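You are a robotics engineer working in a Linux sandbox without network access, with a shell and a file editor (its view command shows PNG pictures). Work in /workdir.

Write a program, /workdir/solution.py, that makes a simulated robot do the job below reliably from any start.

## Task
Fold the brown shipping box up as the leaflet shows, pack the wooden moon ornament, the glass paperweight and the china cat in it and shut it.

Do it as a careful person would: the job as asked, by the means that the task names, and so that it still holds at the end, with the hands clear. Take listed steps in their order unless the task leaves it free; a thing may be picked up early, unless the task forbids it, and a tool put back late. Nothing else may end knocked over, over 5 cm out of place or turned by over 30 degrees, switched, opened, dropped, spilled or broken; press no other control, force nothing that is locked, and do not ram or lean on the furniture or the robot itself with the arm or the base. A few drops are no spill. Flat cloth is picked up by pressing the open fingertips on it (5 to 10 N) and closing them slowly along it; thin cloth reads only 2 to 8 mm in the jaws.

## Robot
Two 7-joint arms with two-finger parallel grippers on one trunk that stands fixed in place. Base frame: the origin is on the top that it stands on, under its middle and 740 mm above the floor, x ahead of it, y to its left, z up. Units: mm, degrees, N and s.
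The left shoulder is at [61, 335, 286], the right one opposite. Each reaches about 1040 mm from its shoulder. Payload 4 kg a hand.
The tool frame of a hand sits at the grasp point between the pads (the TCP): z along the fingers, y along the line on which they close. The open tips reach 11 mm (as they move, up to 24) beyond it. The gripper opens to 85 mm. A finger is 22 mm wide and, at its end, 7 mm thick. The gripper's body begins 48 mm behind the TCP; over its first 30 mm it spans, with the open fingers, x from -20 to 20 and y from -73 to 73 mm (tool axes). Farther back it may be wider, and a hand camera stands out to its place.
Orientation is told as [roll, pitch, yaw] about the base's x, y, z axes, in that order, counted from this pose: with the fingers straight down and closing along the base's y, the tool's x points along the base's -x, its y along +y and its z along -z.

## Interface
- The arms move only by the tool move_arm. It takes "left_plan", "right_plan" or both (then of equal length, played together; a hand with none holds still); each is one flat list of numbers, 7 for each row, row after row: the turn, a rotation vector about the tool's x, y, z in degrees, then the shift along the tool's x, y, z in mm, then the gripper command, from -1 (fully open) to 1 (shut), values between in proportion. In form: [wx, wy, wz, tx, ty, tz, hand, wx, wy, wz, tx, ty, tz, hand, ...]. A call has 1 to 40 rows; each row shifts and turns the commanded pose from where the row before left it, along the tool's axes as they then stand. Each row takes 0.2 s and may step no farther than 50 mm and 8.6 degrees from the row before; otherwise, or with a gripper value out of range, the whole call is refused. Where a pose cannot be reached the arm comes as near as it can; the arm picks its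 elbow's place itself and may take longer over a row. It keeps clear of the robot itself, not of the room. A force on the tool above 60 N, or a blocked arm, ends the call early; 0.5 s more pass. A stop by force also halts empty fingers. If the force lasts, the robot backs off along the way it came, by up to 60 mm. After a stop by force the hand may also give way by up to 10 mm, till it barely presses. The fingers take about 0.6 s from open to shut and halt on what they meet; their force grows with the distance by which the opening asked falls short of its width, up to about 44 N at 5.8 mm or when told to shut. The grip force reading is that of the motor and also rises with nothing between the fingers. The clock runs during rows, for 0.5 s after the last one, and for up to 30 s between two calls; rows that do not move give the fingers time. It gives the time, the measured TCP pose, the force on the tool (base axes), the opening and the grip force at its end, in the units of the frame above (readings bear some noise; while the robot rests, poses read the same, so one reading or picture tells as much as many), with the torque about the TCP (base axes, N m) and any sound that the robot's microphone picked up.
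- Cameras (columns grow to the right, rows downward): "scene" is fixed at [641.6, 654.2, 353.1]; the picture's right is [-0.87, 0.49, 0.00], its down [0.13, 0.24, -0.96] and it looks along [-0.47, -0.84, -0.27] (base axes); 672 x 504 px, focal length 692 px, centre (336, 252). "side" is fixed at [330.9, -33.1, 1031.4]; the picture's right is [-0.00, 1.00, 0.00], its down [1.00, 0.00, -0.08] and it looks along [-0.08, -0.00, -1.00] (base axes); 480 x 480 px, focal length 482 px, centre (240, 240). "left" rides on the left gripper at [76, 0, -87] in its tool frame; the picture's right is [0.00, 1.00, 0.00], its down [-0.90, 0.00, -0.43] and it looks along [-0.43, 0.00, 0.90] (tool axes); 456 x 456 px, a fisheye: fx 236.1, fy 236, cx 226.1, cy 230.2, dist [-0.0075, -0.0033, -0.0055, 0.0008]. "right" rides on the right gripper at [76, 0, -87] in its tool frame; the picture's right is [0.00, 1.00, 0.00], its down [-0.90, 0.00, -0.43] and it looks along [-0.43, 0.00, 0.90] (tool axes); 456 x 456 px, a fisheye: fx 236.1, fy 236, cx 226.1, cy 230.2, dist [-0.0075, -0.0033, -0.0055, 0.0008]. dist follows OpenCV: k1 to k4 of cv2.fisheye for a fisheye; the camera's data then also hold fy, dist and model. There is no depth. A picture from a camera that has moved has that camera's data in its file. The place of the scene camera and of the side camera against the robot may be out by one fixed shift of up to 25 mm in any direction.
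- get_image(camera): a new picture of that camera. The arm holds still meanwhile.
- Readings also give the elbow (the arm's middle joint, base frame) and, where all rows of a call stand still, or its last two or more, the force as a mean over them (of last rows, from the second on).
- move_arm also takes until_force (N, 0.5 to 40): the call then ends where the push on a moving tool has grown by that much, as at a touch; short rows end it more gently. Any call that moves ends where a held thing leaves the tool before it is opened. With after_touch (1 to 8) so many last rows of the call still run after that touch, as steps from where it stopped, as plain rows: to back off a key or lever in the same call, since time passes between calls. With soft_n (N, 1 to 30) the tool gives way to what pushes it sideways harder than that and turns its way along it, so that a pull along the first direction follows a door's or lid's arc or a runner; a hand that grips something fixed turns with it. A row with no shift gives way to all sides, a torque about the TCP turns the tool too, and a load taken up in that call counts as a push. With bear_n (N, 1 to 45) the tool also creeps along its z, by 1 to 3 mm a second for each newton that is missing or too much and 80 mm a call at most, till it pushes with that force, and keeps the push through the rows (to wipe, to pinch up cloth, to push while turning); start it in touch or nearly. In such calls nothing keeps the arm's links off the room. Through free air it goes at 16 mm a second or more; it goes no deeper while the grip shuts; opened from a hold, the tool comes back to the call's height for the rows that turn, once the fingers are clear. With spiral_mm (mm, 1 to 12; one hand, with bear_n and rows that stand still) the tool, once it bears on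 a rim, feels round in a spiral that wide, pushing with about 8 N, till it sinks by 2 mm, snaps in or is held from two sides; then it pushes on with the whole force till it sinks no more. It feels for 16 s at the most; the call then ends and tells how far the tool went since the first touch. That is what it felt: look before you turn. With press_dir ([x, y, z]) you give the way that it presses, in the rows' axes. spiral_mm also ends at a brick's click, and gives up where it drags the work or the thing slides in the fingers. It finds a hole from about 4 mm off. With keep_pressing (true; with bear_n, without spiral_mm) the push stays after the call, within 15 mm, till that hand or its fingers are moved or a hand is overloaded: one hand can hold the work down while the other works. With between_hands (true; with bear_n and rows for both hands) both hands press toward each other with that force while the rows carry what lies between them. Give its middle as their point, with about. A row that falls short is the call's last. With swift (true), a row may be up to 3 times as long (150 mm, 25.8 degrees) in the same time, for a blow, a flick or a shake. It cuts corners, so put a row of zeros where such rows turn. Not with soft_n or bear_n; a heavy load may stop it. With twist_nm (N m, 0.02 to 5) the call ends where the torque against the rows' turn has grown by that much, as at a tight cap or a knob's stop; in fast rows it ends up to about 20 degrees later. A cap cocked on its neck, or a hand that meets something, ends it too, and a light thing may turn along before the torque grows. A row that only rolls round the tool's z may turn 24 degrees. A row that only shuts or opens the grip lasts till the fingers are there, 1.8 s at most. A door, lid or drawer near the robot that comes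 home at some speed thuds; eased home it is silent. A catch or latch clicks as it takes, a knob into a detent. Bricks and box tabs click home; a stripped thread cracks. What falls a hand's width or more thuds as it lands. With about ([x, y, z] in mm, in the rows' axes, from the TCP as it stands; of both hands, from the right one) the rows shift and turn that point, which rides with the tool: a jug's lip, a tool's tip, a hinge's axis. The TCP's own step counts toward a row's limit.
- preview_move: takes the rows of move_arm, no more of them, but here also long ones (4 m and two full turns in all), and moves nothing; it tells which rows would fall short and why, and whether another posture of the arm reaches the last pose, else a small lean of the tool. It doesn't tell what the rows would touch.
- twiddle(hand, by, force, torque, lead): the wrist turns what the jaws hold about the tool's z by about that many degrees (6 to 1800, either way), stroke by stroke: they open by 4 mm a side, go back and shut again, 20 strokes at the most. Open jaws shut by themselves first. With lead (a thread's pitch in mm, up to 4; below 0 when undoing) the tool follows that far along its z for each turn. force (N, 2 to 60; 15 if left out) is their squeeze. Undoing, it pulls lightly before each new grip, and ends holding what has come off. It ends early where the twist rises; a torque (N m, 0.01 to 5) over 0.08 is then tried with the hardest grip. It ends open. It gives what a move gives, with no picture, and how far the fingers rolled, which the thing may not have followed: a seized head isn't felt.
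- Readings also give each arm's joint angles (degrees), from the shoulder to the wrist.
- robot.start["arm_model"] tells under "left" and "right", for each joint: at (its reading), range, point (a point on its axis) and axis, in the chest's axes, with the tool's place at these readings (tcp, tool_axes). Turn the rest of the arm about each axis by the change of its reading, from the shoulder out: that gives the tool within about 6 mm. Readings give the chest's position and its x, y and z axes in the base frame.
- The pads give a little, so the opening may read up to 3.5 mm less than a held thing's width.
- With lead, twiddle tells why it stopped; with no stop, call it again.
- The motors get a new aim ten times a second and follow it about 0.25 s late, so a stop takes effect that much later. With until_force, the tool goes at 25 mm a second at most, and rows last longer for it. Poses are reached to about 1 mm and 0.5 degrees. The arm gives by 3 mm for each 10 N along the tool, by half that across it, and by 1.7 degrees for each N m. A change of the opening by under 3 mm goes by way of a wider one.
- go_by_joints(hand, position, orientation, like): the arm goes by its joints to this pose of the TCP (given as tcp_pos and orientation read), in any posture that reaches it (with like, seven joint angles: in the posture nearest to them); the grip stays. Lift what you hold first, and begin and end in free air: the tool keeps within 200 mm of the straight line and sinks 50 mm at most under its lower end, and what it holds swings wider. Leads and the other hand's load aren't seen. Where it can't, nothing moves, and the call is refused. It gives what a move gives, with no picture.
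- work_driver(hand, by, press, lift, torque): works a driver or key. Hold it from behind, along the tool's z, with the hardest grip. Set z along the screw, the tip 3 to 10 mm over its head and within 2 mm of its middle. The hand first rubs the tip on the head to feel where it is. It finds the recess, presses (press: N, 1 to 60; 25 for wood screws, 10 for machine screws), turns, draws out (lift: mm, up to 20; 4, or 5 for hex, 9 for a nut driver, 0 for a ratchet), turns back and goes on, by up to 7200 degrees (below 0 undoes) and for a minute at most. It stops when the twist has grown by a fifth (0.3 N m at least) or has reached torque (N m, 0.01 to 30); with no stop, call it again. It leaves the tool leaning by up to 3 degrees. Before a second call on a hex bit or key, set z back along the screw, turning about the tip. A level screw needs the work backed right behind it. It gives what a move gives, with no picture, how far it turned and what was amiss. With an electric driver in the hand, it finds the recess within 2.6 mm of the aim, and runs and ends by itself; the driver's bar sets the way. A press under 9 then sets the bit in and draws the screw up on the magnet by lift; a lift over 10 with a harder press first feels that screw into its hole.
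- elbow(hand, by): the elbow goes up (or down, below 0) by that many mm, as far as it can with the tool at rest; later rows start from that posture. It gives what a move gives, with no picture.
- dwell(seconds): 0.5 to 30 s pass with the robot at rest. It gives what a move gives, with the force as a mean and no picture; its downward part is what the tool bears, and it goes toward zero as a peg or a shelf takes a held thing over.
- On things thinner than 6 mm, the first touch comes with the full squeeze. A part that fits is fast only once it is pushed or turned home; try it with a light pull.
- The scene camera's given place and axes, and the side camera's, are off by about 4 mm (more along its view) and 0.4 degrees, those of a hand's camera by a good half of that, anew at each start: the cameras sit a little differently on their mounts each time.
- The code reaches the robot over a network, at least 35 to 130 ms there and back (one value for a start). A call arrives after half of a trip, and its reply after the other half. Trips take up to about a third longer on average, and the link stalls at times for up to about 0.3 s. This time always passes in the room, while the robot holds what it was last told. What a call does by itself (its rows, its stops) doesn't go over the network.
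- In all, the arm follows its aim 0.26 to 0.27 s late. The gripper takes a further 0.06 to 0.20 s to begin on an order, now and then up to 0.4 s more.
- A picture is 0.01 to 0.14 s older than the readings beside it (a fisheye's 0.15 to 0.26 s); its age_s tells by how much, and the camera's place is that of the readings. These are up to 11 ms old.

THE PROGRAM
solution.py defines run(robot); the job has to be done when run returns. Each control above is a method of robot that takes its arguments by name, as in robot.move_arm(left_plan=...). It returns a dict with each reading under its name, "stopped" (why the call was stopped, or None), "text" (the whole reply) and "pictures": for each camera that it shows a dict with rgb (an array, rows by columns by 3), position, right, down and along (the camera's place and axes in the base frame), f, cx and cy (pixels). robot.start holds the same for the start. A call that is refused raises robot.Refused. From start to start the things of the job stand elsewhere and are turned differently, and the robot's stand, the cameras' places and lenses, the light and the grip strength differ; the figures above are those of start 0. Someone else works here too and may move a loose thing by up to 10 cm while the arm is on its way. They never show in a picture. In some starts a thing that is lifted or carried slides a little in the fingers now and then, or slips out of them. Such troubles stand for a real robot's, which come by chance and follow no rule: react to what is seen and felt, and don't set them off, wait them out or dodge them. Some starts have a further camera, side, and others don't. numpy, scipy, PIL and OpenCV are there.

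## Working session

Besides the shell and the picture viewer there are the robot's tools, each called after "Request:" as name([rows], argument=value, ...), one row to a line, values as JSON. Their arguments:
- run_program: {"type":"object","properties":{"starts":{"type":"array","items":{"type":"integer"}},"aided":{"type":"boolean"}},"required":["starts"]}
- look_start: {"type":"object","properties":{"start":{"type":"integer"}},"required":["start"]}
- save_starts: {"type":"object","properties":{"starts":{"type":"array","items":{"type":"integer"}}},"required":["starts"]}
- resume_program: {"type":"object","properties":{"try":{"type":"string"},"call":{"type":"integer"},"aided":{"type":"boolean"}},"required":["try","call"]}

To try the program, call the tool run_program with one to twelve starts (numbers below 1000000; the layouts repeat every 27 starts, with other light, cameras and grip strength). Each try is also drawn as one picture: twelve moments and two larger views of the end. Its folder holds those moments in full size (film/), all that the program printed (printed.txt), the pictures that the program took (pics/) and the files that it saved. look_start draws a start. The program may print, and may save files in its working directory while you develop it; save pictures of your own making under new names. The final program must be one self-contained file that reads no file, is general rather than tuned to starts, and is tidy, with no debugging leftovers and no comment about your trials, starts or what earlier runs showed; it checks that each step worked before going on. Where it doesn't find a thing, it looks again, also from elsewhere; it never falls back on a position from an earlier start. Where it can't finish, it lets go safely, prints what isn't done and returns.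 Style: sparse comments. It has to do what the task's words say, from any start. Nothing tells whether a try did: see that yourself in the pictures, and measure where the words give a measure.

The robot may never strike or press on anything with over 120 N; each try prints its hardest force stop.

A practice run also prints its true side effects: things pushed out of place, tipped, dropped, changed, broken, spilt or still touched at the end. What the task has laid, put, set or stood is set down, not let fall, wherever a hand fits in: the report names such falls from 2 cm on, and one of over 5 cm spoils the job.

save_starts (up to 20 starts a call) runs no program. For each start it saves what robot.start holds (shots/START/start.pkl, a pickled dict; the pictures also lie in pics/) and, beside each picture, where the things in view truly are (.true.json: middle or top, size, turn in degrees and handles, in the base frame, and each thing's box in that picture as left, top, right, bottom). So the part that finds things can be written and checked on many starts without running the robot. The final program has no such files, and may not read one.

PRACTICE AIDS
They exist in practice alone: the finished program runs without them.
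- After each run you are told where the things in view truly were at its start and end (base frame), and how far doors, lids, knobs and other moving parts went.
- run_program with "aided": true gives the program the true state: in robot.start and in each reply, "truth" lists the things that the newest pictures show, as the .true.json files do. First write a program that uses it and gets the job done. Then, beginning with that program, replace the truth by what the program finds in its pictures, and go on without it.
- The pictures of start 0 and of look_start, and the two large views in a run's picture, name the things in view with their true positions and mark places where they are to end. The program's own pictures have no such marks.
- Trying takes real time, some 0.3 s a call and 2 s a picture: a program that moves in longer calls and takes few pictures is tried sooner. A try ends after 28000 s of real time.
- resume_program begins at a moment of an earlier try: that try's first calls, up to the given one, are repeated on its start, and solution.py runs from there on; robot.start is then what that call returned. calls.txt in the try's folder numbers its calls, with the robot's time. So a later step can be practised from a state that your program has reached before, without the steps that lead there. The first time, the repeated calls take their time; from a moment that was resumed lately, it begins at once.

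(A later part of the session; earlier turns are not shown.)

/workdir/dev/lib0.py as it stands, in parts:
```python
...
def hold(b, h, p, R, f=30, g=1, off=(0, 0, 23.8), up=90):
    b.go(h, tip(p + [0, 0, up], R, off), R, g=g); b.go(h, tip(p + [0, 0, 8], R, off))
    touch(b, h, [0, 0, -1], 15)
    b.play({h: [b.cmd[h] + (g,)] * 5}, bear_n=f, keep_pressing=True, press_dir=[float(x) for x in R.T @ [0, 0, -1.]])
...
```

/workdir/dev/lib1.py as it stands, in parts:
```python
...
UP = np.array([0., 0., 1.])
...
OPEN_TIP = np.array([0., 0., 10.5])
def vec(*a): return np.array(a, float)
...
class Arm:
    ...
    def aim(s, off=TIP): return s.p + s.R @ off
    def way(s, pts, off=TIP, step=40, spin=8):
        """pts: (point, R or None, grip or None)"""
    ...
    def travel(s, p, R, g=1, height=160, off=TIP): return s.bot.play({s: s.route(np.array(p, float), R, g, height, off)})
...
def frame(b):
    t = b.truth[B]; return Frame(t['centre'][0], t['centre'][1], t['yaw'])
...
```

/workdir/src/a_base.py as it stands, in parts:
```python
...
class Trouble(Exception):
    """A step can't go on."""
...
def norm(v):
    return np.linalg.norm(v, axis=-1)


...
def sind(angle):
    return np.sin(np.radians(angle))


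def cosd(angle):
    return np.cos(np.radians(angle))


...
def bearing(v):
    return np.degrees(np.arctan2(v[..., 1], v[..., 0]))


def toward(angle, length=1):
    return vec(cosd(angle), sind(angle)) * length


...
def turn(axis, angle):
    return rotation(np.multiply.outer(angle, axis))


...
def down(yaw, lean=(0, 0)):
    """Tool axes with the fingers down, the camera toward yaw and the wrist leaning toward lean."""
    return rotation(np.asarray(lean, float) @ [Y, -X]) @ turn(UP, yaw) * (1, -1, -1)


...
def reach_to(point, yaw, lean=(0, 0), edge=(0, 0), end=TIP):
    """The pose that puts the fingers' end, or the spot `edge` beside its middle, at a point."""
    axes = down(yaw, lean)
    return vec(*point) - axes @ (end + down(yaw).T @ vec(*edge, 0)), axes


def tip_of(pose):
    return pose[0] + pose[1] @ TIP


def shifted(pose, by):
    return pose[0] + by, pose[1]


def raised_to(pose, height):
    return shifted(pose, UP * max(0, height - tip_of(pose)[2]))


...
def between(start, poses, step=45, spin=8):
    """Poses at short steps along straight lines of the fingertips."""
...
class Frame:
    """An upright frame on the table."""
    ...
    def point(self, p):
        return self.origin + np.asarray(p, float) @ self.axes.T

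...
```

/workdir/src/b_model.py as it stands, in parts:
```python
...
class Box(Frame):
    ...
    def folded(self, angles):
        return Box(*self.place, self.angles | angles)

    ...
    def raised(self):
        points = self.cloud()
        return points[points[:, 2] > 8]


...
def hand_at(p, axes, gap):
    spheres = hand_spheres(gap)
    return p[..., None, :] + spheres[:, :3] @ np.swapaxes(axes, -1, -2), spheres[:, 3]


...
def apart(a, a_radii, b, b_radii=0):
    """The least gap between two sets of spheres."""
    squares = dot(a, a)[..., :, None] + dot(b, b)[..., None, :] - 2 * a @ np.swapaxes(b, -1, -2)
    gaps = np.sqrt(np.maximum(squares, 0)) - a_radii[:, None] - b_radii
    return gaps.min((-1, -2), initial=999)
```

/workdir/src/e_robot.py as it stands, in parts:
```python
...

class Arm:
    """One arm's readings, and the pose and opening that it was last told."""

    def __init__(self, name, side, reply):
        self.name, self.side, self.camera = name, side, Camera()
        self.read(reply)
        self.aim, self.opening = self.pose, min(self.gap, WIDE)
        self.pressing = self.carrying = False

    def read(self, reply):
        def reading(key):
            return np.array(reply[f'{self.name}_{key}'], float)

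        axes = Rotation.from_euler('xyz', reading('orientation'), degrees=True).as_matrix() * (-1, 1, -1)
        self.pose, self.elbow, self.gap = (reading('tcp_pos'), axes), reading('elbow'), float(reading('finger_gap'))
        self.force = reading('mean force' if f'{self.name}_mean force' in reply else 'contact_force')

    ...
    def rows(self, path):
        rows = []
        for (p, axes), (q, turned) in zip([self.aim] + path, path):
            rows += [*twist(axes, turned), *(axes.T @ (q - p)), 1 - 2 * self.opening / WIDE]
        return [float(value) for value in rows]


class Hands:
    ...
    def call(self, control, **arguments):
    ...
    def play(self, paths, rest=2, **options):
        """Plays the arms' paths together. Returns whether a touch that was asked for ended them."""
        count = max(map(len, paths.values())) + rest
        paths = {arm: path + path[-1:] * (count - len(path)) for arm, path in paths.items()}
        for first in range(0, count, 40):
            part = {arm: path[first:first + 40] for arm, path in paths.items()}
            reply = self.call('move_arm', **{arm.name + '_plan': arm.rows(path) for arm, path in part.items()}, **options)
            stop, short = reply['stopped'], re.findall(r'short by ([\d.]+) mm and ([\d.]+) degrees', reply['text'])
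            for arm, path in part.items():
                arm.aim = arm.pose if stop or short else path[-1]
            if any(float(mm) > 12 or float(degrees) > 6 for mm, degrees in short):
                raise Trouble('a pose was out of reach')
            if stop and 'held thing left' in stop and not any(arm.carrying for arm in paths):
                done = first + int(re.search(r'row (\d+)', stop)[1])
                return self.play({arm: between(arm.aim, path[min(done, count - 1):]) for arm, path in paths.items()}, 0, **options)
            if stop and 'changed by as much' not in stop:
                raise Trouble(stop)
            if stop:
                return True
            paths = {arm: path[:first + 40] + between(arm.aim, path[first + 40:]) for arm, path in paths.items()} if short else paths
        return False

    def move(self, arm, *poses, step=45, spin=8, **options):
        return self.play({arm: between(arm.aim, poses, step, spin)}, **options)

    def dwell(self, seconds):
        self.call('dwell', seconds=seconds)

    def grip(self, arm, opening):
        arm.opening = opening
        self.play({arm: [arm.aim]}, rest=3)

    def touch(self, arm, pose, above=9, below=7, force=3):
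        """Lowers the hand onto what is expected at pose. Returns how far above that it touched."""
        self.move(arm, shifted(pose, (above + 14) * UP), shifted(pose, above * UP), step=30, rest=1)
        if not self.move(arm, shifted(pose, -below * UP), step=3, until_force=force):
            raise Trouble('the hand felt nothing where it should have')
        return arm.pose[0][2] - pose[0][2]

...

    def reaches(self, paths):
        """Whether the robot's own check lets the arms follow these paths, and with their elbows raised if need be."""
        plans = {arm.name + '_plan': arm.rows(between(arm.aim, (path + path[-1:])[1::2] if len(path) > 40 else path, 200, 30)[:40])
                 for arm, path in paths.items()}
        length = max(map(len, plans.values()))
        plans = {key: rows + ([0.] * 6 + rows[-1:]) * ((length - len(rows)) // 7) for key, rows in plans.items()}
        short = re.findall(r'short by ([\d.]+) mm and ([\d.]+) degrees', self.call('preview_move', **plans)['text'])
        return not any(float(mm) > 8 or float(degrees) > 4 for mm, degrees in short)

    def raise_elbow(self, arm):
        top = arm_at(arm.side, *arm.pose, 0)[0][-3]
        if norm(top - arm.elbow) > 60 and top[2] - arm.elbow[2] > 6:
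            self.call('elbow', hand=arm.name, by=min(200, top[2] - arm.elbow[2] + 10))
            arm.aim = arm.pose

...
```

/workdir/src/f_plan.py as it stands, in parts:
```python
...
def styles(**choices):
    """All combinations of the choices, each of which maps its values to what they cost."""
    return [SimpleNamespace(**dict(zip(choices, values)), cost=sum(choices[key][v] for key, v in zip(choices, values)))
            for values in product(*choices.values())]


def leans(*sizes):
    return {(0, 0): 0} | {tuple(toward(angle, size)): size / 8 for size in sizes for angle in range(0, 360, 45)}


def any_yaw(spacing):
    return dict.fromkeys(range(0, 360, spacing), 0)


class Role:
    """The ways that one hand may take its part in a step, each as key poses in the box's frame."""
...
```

```bash
cd /workdir; python3 - <<'EOF'
p='src/e_robot.py'; s=open(p).read()
a=s.index("        for first in range(0, count, 40):"); b=s.index("    def move(self")
s=s[:a]+'''        reply = self.call('move_arm', **{arm.name + '_plan': arm.rows(path[:40]) for arm, path in paths.items()}, **options)
        stop, short = reply['stopped'], shortfalls(reply)
        for arm, path in paths.items():
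            arm.aim = arm.pose if stop or short else path[:40][-1]
        if stop and 'changed by as much' in stop:
            return True
        if stop and ('held thing left' not in stop or any(arm.carrying for arm in paths)):
            raise Trouble(stop)
        if any(miss > 12 for _, miss in short):
            raise Trouble('a pose was out of reach')
        done = int(re.search(r'row (\\d+)', stop)[1]) if stop else min((row for row, _ in short), default=40)
        return done < count and self.play({arm: between(arm.aim, path[done:]) for arm, path in paths.items()}, 0, **options)

'''+s[b:]
s=s.replace('''class Arm:''','''def shortfalls(reply):
    """The rows that a reply says fall short, and by how much (a degree counts as 2 mm)."""
    found = re.findall(r'row (\\d+):[^()]*?short by ([\\d.]+) mm and ([\\d.]+) degrees', reply['text'])
    return [(int(row), max(float(mm), 2 * float(degrees))) for row, mm, degrees in found]


class Arm:''',1)
a=s.index("    def reaches("); b=s.index("    def raise_elbow")
s=s[:a]+'''    def reaches(self, paths):
        """Whether the robot's own check lets the arms follow these paths."""
        count = max(map(len, paths.values()))
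        picks = np.linspace(0, count - 1, min(count, 40)).round().astype(int)
        plans = {arm.name + '_plan': arm.rows([path[min(k, len(path) - 1)] for k in picks]) for arm, path in paths.items()}
        return all(miss < 8 for _, miss in shortfalls(self.call('preview_move', **plans)))

'''+s[b:]
open(p,'w').write(s)
EOF
grep -h -o "would fall short.\{0,300\}" runs/047*/log.txt runs/046*/log.txt | head -4
cat > src/g_steps.py <<'EOF'
# The steps

HOVER = 110


def holding(spots, card, z=3):
    ways = styles(spot=spots, yaw=any_yaw(90), lean=leans(20))
    return Role(ways, lambda way: [reach_to((*way.spot, z), way.yaw, way.lean)], card)


class Step:
    """A step of the job. The working hand makes the fold while the other holds the box down.

    Subclasses give the name, the crease angles that result, the ways of each hand and the motion.
    """
    sides, result, help, press, hold_height, gap, hover = (1, -1), {}, None, 42, 3, 0, HOVER
    footing = np.array([(x, y, 0) for x in (-60, 60) for y in (-50, 50)], float)

    def prepare(self, before):
        """Works out the card's shapes during the step, from its shape before."""
        self.before, self.after = before, before.folded(self.result)
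        self.swept = np.vstack([shape.raised()[::2] for shape in self.shapes()])

    def shapes(self):
        return [self.before, self.after]

    def card_except(self, *names):
        return self.before.folded(dict.fromkeys(names, 0)).raised()

    @cached_property
    def hands_apart(self):
        if not self.help:
            return AMPLE
        (work, a), (helper, b) = (hand_at(role.p, role.axes, role.gap) for role in (self.work, self.help))
        return np.array([apart(way[:, None, None], a, helper, b).min((0, 2)) for way in work])

    def starts(self, plan):
        """The poses, in the box's frame, from which the two hands begin."""
        return raised_to(self.path(plan.work)[0], self.hover), self.help and raised_to(self.hold_pose(plan.help), HOVER)

    def hold_pose(self, way):
        return reach_to((*way.spot, self.hold_height), way.yaw, way.lean)

    def perform(self, job, plan):
        worker, helper = job.arms[plan.side], job.arms[-plan.side]
        if self.help:
            job.hold(helper, self.hold_pose(plan.help), self.press)
        self.motion(job, worker, plan.work)

    def role(self, ways, card):
        return Role(ways, lambda way: [raised_to(self.path(way)[0], self.hover), *self.path(way)], card, self.gap)


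class Crease(Step):
    """Catches a flat panel by its edge, lifts it and bends it far enough to stay at its angle."""

    def __init__(self, name, panel, middle, width, offsets, bend, rest, spots):
        self.name, self.panel, self.width, self.bend, self.result = name, panel, width, bend, {panel: rest}
        self.offsets, self.spots = offsets, spots
        self.frame = Frame(*middle, bearing(vec(*PANELS[panel][2])))
        self.footing = self.frame.point([(width + 32, 0, 0), (-100, 0, 0)])

    def shapes(self):
        return [self.before.folded({self.panel: angle}) for angle in (45, 90, self.bend)]

    @cached_property
    def work(self):
        ways = styles(along=self.offsets, yaw={0: 0, 180: .5}, tilt={0: 0, 12: 2, -12: 2, 22: 6, -22: 6})
        return self.role(ways, self.before.raised())

    @cached_property
    def help(self):
        spots = {tuple(self.frame.point([*spot, 0])[:2]): cost for spot, cost in self.spots.items()}
        return holding(spots, np.vstack([shape.raised() for shape in self.shapes()]))

    def pose(self, way, out, z, lean=6):
        return self.frame.pose(reach_to((out, way.along, z), way.yaw, (-lean, way.tilt), (-11, 0)))

    def path(self, way):
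        end = self.width * cosd(self.bend)
        return [self.pose(way, self.width + 9, 0), self.pose(way, .7 * self.width, .7 * self.width),
                self.pose(way, end, 25, 0), self.pose(way, end, 15, 0)]

    def motion(self, job, arm, way):
        w, k, angle = self.width, self.width / 45.5, job.box.angles[self.panel]
        outward = job.box.axes @ self.frame.axes[:, 0]
        ground = beyond = 0

        def stroke(*points):
            job.move(arm, *[job.box.pose(self.pose(way, out + beyond, z + ground, *lean)) for out, z, *lean in points])

        if angle < 22:
            ground = job.touch(arm, job.box.pose(self.pose(way, w + 9, 0)))
            out = w - 13
            stroke((w + 4, -.5), (w - .5, -1), (w - 6.5, -1.5), (out, -2))
            for _ in range(3):
                lack = 21 - arm.force @ outward
                if lack > 2:
                    out -= min(8, lack)
                    stroke((out, -2))
            give = arm.lag @ outward
            beyond = out + give - w
            job.note('edge', beyond=beyond, give=give, ground=ground, force=arm.force @ outward)
            if arm.force @ outward < 13 or not -16 < beyond < 8:
                raise Trouble('the finger missed the edge')
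            stroke(*[(w * cosd(t) - give * share, w * sind(t) - 2) for t, share in
                     ((3, 1), (6, 1), (10, 1), (14, 1), (18, 1), (22, 1), (26, .95), (31, .85), (36, .75), (42, .6))])
        else:
            stroke((w * cosd(angle) + 14, 60, 3), (w * cosd(angle) + 12, min(29 * k, w * sind(angle) - 10), 3))
        stroke(*[(out * k, 29 * k, lean) for out, lean in ((19, 5), (14, 4), (9, 2), (4, 0), (-2, 0))
                 if out * k < w * cosd(angle) + 10])
        if self.bend > 135:
            out, z = -.85 * w - 10, w * sind(self.bend) + 1
            stroke(*[(u * k, v * k, 0) for u, v in ((-9, 30), (-17, 30), (-27, 28), (-38, 24))],
                   *[(out, max(z, v * k), 0) for v in (20, 13, 0)])
            job.dwell(6)
            stroke(*[(u * k, v * k, 0) for u, v in ((-36, 26), (-23, 34), (-9, 38), (6, 38), (21, 38))])
        else:
            job.dwell(1)
            stroke(*[(out, 24, 0) for out in (6, 12, 20, 30, 40)])

    def done(self, job):
        angle = job.measure(self.panel, range(0, 125, 8))
        return angle > (74 if self.bend > 135 else 28)


class Ear(Step):
    """Sweeps one of the side walls' ears round into the box."""
    press = 15

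    def __init__(self, name, panel, across, end):
        self.name, self.panel, self.across, self.end, self.result = name, panel, across, end, {panel: 90}

    def shapes(self):
        return [self.before.folded({self.panel: angle}) for angle in (-35, 30, 90, 150)]

    @cached_property
    def work(self):
        return self.role(styles(yaw=any_yaw(90), lean=leans(14)), self.card_except(self.panel))

    @cached_property
    def help(self):
        spots = {(x, y): abs(x) / 40 for x, y in ((0, 220), (-55, 190), (55, 190), (0, -150), (-60, -150), (60, -150))}
        return holding(spots | {(0, -self.end * 30): 1}, np.vstack([shape.raised() for shape in self.shapes()]))

    def pose(self, way, angle, clear):
        along, behind = vec(-self.across * sind(angle), self.end * cosd(angle)), vec(self.across * cosd(angle), self.end * sind(angle))
        half = np.abs(vec(*behind, 0) @ down(way.yaw)[:, :2]) @ (11, 4.6)
        slant = min(0, behind @ way.lean) * -.3
        spot = vec(self.across * 100, self.end * 73.4) + 40 * along + (1.5 + half + slant + clear) * behind
        return reach_to((*spot, 9 + norm(vec(*way.lean)) / 7), way.yaw, way.lean)

    def path(self, way):
        return [self.pose(way, angle, 0) for angle in (-50, 20, 90, 150)]

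    def motion(self, job, arm, way):
        first = min(job.box.angles[self.panel], 40) - 12

        def stroke(angles, clear):
            job.move(arm, *[job.box.pose(self.pose(way, angle, clear)) for angle in angles])

        start = job.box.pose(self.pose(way, first, 10))
        job.move(arm, raised_to(start, 65), raised_to(start, 30), start, step=20, rest=0)
        stroke([*np.arange(first + 5, 90, 15), *np.linspace(100, 150, 5)], -1)
        job.dwell(3)
        stroke(np.linspace(150, 80, 5), 2)

    def done(self, job):
        return job.measure(self.panel, range(-50, 111, 10)) > 55


def rolled_edge(*angles):
    """Where the free edge of the front's three panels goes as their creases bend: inward and up."""
    slopes, lengths = np.cumsum(angles), vec(45, 6.7, 44)
    return vec(95.7 - lengths @ cosd(slopes), lengths @ sind(slopes))


class FrontUp(Step):
    """One open finger lifts the front's free edge by friction, so that the other gets under it and raises it."""
    name, result, gap = 'raising the front', {'front': 48, 'rim': 2, 'inner': 1}, WIDE
    footing = np.array([(-90, -205, 0), (90, -205, 0), (0, 60, 0)], float)

    def shapes(self):
        return [self.before.folded({'front': angle}) for angle in (20, 50, 95)]

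    @cached_property
    def work(self):
        return self.role(styles(hand={1: 0, -1: 0}, yaw={-90: 0, 90: .5}, lean={0: 0, 10: 4, -10: 6}), ())

    @cached_property
    def help(self):
        spots = {(0, 50): 0, (-40, 50): 1, (40, 50): 1, (0, 25): 0, (-45, 20): 1, (45, 20): 1}
        return holding(spots, np.vstack([shape.raised() for shape in self.shapes()]))

    @staticmethod
    def pose(way, finger, y, z, roll=0, skew=0):
        k = way.hand
        pose = reach_to((0, 0, z), way.yaw, (-k * roll, way.lean), (finger * k * 45.5, 11), OPEN_TIP)
        return Frame(k * (43 + finger * 45.5), y, k * skew).pose(pose)

    def path(self, way):
        return [self.pose(way, 1, -183, 0), self.pose(way, -1, -140, 50), self.pose(way, -1, -76, 64)]

    def motion(self, job, arm, way):
        def stroke(*poses, spin=8):
            job.move(arm, *[job.box.pose(self.pose(way, *pose)) for pose in poses], spin=spin)

        def edge(angles, push, drop=0):
            return vec(push - 171, ground - drop) + rolled_edge(*angles)

        angle = job.box.angles['front']
        if angle < 18:
            ground = job.touch(arm, job.box.pose(self.pose(way, 1, -183, 0, -1, 4)))
            y = -174
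            stroke(*[(1, u, ground - .3, -1, 4) for u in (-180, -177, y)])
            while arm.force @ job.box.axes[:, 1] > -4 and y < -163:
                y += 2
                stroke((1, y, ground - .3, -1, 4))
            force = -arm.force @ job.box.axes[:, 1]
            push = y + 171 + (9 - force) / 1.35
            job.note('front edge', y=y, force=force, push=push, ground=ground)
            stroke((1, *edge((0, 0, 0), push, 1), -1, 4), *[(1, *edge((t, t, t), push), -1, 4) for t in (2, 4, 6)])
            stroke((1, *edge((6, 6, 6), push), 8, 4), spin=5)
            drop = 91 * sind(8)
            stroke((1, *edge((6, 6, 6), push), 8, 0), (-1, *edge((6, 6, 6), push, drop), 8, -3), spin=2)
            stroke((-1, *edge((10, 9, 8), push - .5, drop), 4, -3), (-1, *edge((15, 12, 11), push - .5, drop), 0, -2),
                   *[(-1, *edge((t, 14, 12), push - .5, drop + more)) for t, more in ((22, 0), (30, 0), (40, 3), (50, 8))])
        else:
            y, z = -76.5 - 95 * cosd(angle), max(6, min(64, 95 * sind(angle) - 20))
            stroke((-1, y - 14, 90), (-1, y - 14, z), (-1, y + 8, z))
        stroke((-1, -112, 68), (-1, -98, 66), (-1, -86, 64), (-1, -76, 64))
        job.dwell(3)
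        stroke((-1, -100, 60), (-1, -135, 55), (-1, -165, 55), (-1, -180, 60))

    def done(self, job):
        return job.measure('front', range(0, 91, 8)) > 32


class RollOver(Step):
    """Rolls the front over the ears and down, then presses its rim till the tabs click into the floor."""
    name, result, hover = 'locking the front', {'front': 89, 'rim': 89, 'inner': 90}, 120

    def shapes(self):
        return [self.before, self.before.folded({'front': 92, 'rim': 20}), self.before.folded({'front': 90, 'rim': 90}), self.after]

    @cached_property
    def work(self):
        return self.role(styles(x={0: 0, 15: 1.5, -15: 1.5}, yaw={-90: 0, 90: .5}, tilt={0: 0, 12: 2.5, -12: 2.5}), ())

    @cached_property
    def help(self):
        spots = {(0, 58): 0, (-40, 55): 1, (40, 55): 1, (0, 100): 3}
        return holding(spots, np.vstack([shape.raised() for shape in self.shapes()]))

    @staticmethod
    def pose(way, y, z, lean=0):
        return reach_to((way.x, y, z), way.yaw, (way.tilt, lean), (0, -11))

    def path(self, way):
        return [self.pose(way, -186, 62), self.pose(way, -92, 84), self.pose(way, -36, 68),
                self.pose(way, -40, 32), self.pose(way, -55, 14, 8), self.pose(way, -70, 12, 12)]

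    def motion(self, job, arm, way):
        helper, forward = job.arms[-arm.side], job.box.axes[:, 1]

        def stroke(*points):
            job.move(arm, *[job.box.pose(self.pose(way, *point)) for point in points])

        def arc(angle, radius, push=1):
            return (-72 + radius * cosd(angle) - push * sind(angle),
                    47 + max(0, 2 - angle / 15) - radius * sind(angle) - push * cosd(angle), max(0, angle - 30) / 5)

        if job.box.angles['rim'] < 50:
            angle = job.box.angles['front']
            y, z = -76.5 - 95 * cosd(angle) - 38, min(62, 95 * sind(angle) - 12)
            stroke((y, 100), (y, z), *[point for point in ((-162, 62), (-142, 70)) if point[0] > y],
                   (-122, 78), (-102, 83), (-84, 84), (-70, 80))
            stroke((-58, 73), (-47, 69), (-36, 68))
            stroke((-39, 67), (-43, 66), (-43, 66), (-41.5, 58), (-41.5, 58), (-40.5, 50))
        else:
            stroke((-25, 100), (-25, 60))
        held = helper.pose[0]
        for angle in (30, 60, 90):
            stroke(*[arc(t, 32 + t / 15) for t in (angle - 20, angle - 10, angle)])
            job.note('roll', angle=angle, force=job.box.axes.T @ arm.force)
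            if norm(arm.force) > 32:
                stroke((-30, 60))
                raise Trouble('the inner wall jammed')
        for push in range(7, 45, 5):
            stroke(arc(90, 38, push))
            reached = -72 - push + (arm.lag - helper.pose[0] + held) @ forward
            job.note('push', push=push, reached=reached, force=job.box.axes.T @ arm.force)
            if reached < -71 or norm(arm.force) > 38:
                break
        slid = (helper.pose[0] - held) @ forward
        stroke((-72 + slid, 10, 12), (-62 + slid, 11, 12), (-50 + slid, 14, 10), (-48 + slid, 70))
        clicks = job.clicks
        job.touch(arm, job.box.pose(reach_to((way.x, -73 + slid, 48), way.yaw)), above=14)
        for _ in range(6):
            if arm.force[2] < 27:
                job.move(arm, shifted(arm.aim, -3 * UP))
        job.note('rim', z=tip_of(arm.pose)[2], force=arm.force, clicks=job.clicks - clicks)
        self.seated = tip_of(arm.pose)[2] < 50 and arm.force[2] > 20
        job.box = job.box.folded(self.result)

    def done(self, job):
        if job.measure('front', range(40, 91, 7)) > 80 and job.clicks >= 2:
            job.box = job.box.folded(self.result)
            return True
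        return False


def lid_edge(way, angle, lean, drop=15):
    """A closed hand behind the far edge of the lid, with the back and lid raised as one."""
    return reach_to((way.x, 76.5 + 189 * cosd(angle), 1.5 + 189 * sind(angle) - drop), way.yaw, (way.tilt, lean), (0, -11))


class BackUp(Step):
    """Lifts the lid by its flap, then pushes the back up from behind so that it stays raised."""
    name, result, press, gap = 'raising the back', {'back': 41}, 25, 30

    def shapes(self):
        return [self.before.folded({'back': angle}) for angle in (0, 30, 60, 90)]

    @cached_property
    def work(self):
        return self.role(styles(x={0: 0, 35: 1, -35: 1}, grip={0: 0, 180: 0}, yaw={90: 0}, tilt={0: 0, 14: 2, -14: 2}), ())

    @cached_property
    def help(self):
        return holding({(0, -20): 0, (-35, -20): .5, (35, -20): .5}, np.vstack([shape.raised() for shape in self.shapes()]))

    @staticmethod
    def pinch(way, angle):
        p, axes = reach_to((way.x, 261, 20), way.grip, (way.tilt, -8), end=14 * UP)
        hinge = vec(way.x, 76.5, 1.5)
        return hinge + turn(X, angle) @ (p - hinge) * (1 + angle / 1500), turn(X, .9 * angle) @ axes

    def path(self, way):
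        return [self.pinch(way, 0), self.pinch(way, 36), lid_edge(way, 5, 0), lid_edge(way, 50, 8), lid_edge(way, 94, 16)]

    def motion(self, job, arm, way):
        def stroke(*poses, **options):
            job.move(arm, *[job.box.pose(pose) for pose in poses], **options)

        angle = job.box.angles['back']
        if angle < 6:
            stroke(raised_to(self.pinch(way, 0), 55), self.pinch(way, 0), step=15, rest=0)
            job.grip(arm, 0)
            if not 1 < arm.gap < 7:
                job.grip(arm, self.gap)
                raise Trouble('the fingers missed the flap')
            stroke(*[self.pinch(way, t) for t in range(4, 37, 4)])
            job.dwell(3)
            stroke(*[self.pinch(way, t) for t in range(32, 15, -4)])
            job.grip(arm, self.gap)
            job.move(arm, shifted(arm.aim, -55 * arm.aim[1][:, 2]), rest=0)
            angle = 7
        start = shifted(lid_edge(way, angle, 0), 16 * Y)
        arm.opening = 0
        job.travel({arm: job.box.pose(raised_to(start, 110 + 2 * angle))})
        stroke(start, *[lid_edge(way, t, max(0, t - 40) / 3.4) for t in (7, 12, 17, 23, 30, 40, 50, 60, 70, 80, 88, 94) if t >= angle], step=30)
        job.dwell(5)
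        stroke(*[lid_edge(way, t, max(0, t - 40) / 4) for t in (80, 70, 60, 50, 40, 32)], shifted(lid_edge(way, 32, 0), vec(0, 20, 70)))

    def done(self, job):
        return job.measure('back', range(0, 71, 5)) > 28


class Preclose(Step):
    """Bends the lid over the box, up to where its wings would meet the sides, so that its crease takes a set."""
    name, result, press, hold_height, hover = 'creasing the lid', {'back': 49, 'lid': 28}, 20, 48, 170

    def shapes(self):
        return [self.before, self.before.folded({'back': 80}), self.before.folded({'back': 90, 'lid': 50})]

    @cached_property
    def work(self):
        return self.role(styles(x={0: 0, 30: 1, -30: 1}, yaw={90: 0, -90: 4}, tilt={0: 0, 14: 2, -14: 2}), ())

    @cached_property
    def help(self):
        ways = styles(x={0: 0, 45: .5, -45: .5}, yaw={-90: 0}, tilt={0: 0, 15: 2, -15: 2}, lean={-12: 0, -22: 1})
        return Role(ways, lambda way: [self.hold_pose(way)])

    def hold_pose(self, way):
        return reach_to((way.x, -74, 48), way.yaw, (way.tilt, way.lean), (0, 11))

    @staticmethod
    def on_lid(way, slope):
        return reach_to((way.x, 78 - 120 * cosd(slope) + 1.5 * sind(slope), 46.5 + 120 * sind(slope) + 1.5 * cosd(slope)),
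                        way.yaw, (way.tilt, 15), (0, -11))

    def path(self, way):
        return [shifted(lid_edge(way, 30, 0), 14 * Y), lid_edge(way, 70, 12), self.on_lid(way, 80), self.on_lid(way, 40)]

    def motion(self, job, arm, way):
        def stroke(*poses):
            job.move(arm, *[job.box.pose(pose) for pose in poses])

        stroke(self.path(way)[0], *[lid_edge(way, t, t / 6) for t in (40, 50, 60, 70, 80)],
               *[self.on_lid(way, slope) for slope in (95, 85, 75, 65, 55, 48, 43, 39)])
        job.dwell(6)
        stroke(*[self.on_lid(way, slope) for slope in (45, 55, 65, 75, 85, 95, 105)], lid_edge(way, 60, 10),
               shifted(lid_edge(way, 60, 10), vec(0, 20, 60)))

    def done(self, job):
        job.measure('lid', range(0, 51, 6))
        return job.box.angles['back'] + job.box.angles['lid'] > 58


class TuckWings(Step):
    """Both hands squeeze the wings in and carry the lid down till the wings are inside the walls."""
    name, result, hover = 'tucking the wings in', {'back': 76, 'lid': 76, 'wing+': 88, 'wing-': 88}, 190

    def shapes(self):
        return [self.before, self.before.folded({'back': 75, 'lid': 45}), self.after]

    def hand(self, across):
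        ways = styles(across={across: 0}, yaw={0: 0, 180: 0})
        return Role(ways, lambda way: [raised_to(self.path(way)[0], self.hover), *self.path(way)])

    work = cached_property(lambda self: self.hand(1))
    help = cached_property(lambda self: self.hand(-1))

    @staticmethod
    def pose(way, back, lid, half, depth, tilt, lean):
        slope, k = back + lid, way.across
        y, z = vec(76.5, 1.5) + toward(back, 45) + toward(slope, 92) + toward(slope + 90, depth)
        p, axes = reach_to((0, 0, 0), way.yaw, (lean * k, 0), (-11 * k, 0))
        return vec(k * half, y, z) + turn(X, -tilt) @ p, turn(X, -tilt) @ axes

    def path(self, way):
        return [self.pose(way, 49, 28, 138, 0, -23, 3), self.pose(way, 49, 28, 95, 17, -23, 14),
                self.pose(way, 80, 45, 95, 17, -5, 14), self.pose(way, 90, 74, 95, 17, 0, 14), self.pose(way, 90, 74, 115, 17, 0, 14)]

    def starts(self, plan):
        return [raised_to(self.path(way)[0], self.hover) for way in (plan.work, plan.help)]

    def perform(self, job, plan):
        ways = {job.arms[plan.side]: plan.work, job.arms[-plan.side]: plan.help}
        back, lid = job.box.angles['back'], job.box.angles['lid']
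        wing, tilt = min(job.box.angles['wing+'], job.box.angles['wing-'], 50) - 5, max(-30, min(0, 54 - back - lid))

        def stroke(*points, step=45):
            job.play({arm: between(arm.aim, [job.box.pose(self.pose(way, *point)) for point in points], step) for arm, way in ways.items()})
            job.note('tuck', at=points[-1], forces=[job.box.axes.T @ arm.force for arm in ways])

        def depth(angle):
            return 15 - 37.4 * (1 - sind(angle))

        stroke((back, lid, 108 + 37.4 * cosd(wing), depth(wing), tilt, 3), step=20)
        stroke(*[(back, lid, 96 + 37.4 * cosd(t) - 3.5 * k, depth(t), tilt, 3)
                 for k, t in zip(np.linspace(0, 1, 9), np.linspace(wing, 90, 9))])
        half = 92.5
        stroke((back, lid, half, 17, tilt, 14))
        for _ in range(2):
            half = 95.3 - np.mean([way.across * arm.lag @ job.box.axes[:, 0] for arm, way in ways.items()])
            stroke((back, lid, half, 17, tilt, 14))
        if min(way.across * arm.force @ job.box.axes[:, 0] for arm, way in ways.items()) < 2:
            stroke((back, lid, 135, 10, tilt, 8))
            raise Trouble('the fingers missed the wings')
        stroke(*[(back + (90 - back) * k, lid + (48 - lid) * k, half, 17, tilt * (1 - k), 14) for k in np.linspace(0, 1, 15)[1:]])
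        for angle in (54, 60, 66, 74):
            stroke((90, angle - 3, half, 17, 0, 14), (90, angle, half, 17, 0, 14))
            if sum(arm.force[2] for arm in ways) > 14:
                break
        stroke(*[(90, angle, out, 17, 0, 14) for out in (96, 102, 115)])

    def done(self, job):
        return job.choose([self.after.angles, self.before.angles]) == 0


class Shut(Step):
    """Presses the lid home."""
    name, result, hover = 'shutting the lid', {'back': 90, 'lid': 91}, 150

    @cached_property
    def work(self):
        return self.role(styles(yaw=any_yaw(45), lean=leans(15)), ())

    @staticmethod
    def pose(way, z):
        return reach_to((0, -40, z + norm(vec(*way.lean)) / 7), way.yaw, way.lean)

    def path(self, way):
        return [self.pose(way, 120), self.pose(way, 45)]

    def motion(self, job, arm, way):
        job.move(arm, job.box.pose(self.pose(way, 120)), job.box.pose(self.pose(way, 85)), step=15)
        for z in (75, 65, 58, 52, 47, 43):
            job.move(arm, job.box.pose(self.pose(way, z)), step=5)
            job.note('shut', z=z, force=arm.force)
            if arm.force[2] > 12:
                break
        self.home = job.box.pose(self.pose(way, 49))[0][2] > arm.pose[0][2]
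        job.dwell(3)
        job.move(arm, shifted(arm.aim, 25 * UP), step=5)

    def done(self, job):
        return self.home and job.choose([self.after.angles, self.before.angles]) == 0


def all_steps(pack):
    floor = {(x, y): (159 + x) / 25 + abs(y) / 40 for x in (-159, -125, -99) for y in (0, 45, -45)}
    lid = {(-140, 0): 0, (-140, -45): 1, (-140, 35): 1, (-110, -50): 2, (-110, 35): 2}
    walls = [Crease(f'folding the {name} side up', 'side' + tag, (99 * s, 0), 45.5, {0: 0, 35: 2, -35: 2}, 156, 87, floor)
             for name, tag, s in (('right', '+', 1), ('left', '-', -1))]
    ears = [Ear(f'folding the {name} {end} ear in', f'{end} ear{tag}', s, e)
            for end, e in (('front', -1), ('back', 1)) for name, tag, s in (('right', '+', 1), ('left', '-', -1))]
    wings = [Crease(f'creasing the {name} wing', 'wing' + tag, (94.6 * s, 207), 37.4, {0: 0, 20: 1.5, -20: 1.5}, 92, 46,
                    {(u, v * s): cost for (u, v), cost in lid.items()}) for name, tag, s in (('right', '+', 1), ('left', '-', -1))]
    flap = Crease('creasing the flap', 'flap', (0, 264.6), 38.4, {0: 0, 40: 1, -40: 1}, 171, 98,
                  {(-125, 0): 0, (-125, 45): 1, (-125, -45): 1})
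    return [walls, ears, [FrontUp()], [RollOver()], wings + [flap], [BackUp()], [pack], [Preclose()], [TuckWings()], [Shut()]]
EOF
```

```text
would fall short: row 3 (row 3: the arm would meet the robot's body; short by 146.0 mm and 0.0 degrees; another posture of the arm reaches the last pose)", 'left hand would fall short': "row 3 (row 3: the arm would meet the robot's body; short by 146.0 mm and 0.0 degrees; another posture of the arm reaches the last
would fall short: row 3 (row 3: the arm would meet the robot's body; short by 146.0 mm and 0.0 degrees; another posture of the arm reaches the last pose)
would fall short: row 3 (row 3: the arm would meet the robot's body; short by 171.0 mm and 0.0 degrees; no clear posture reaches the last pose from here; it does with the tool turned by [30.0, 0.0, 0.0] degrees about the base axes)
would fall short: row 3 (row 3: the arm would meet the robot's body; short by 146.0 mm and 0.0 degrees; another posture of the arm reaches the last pose)
```

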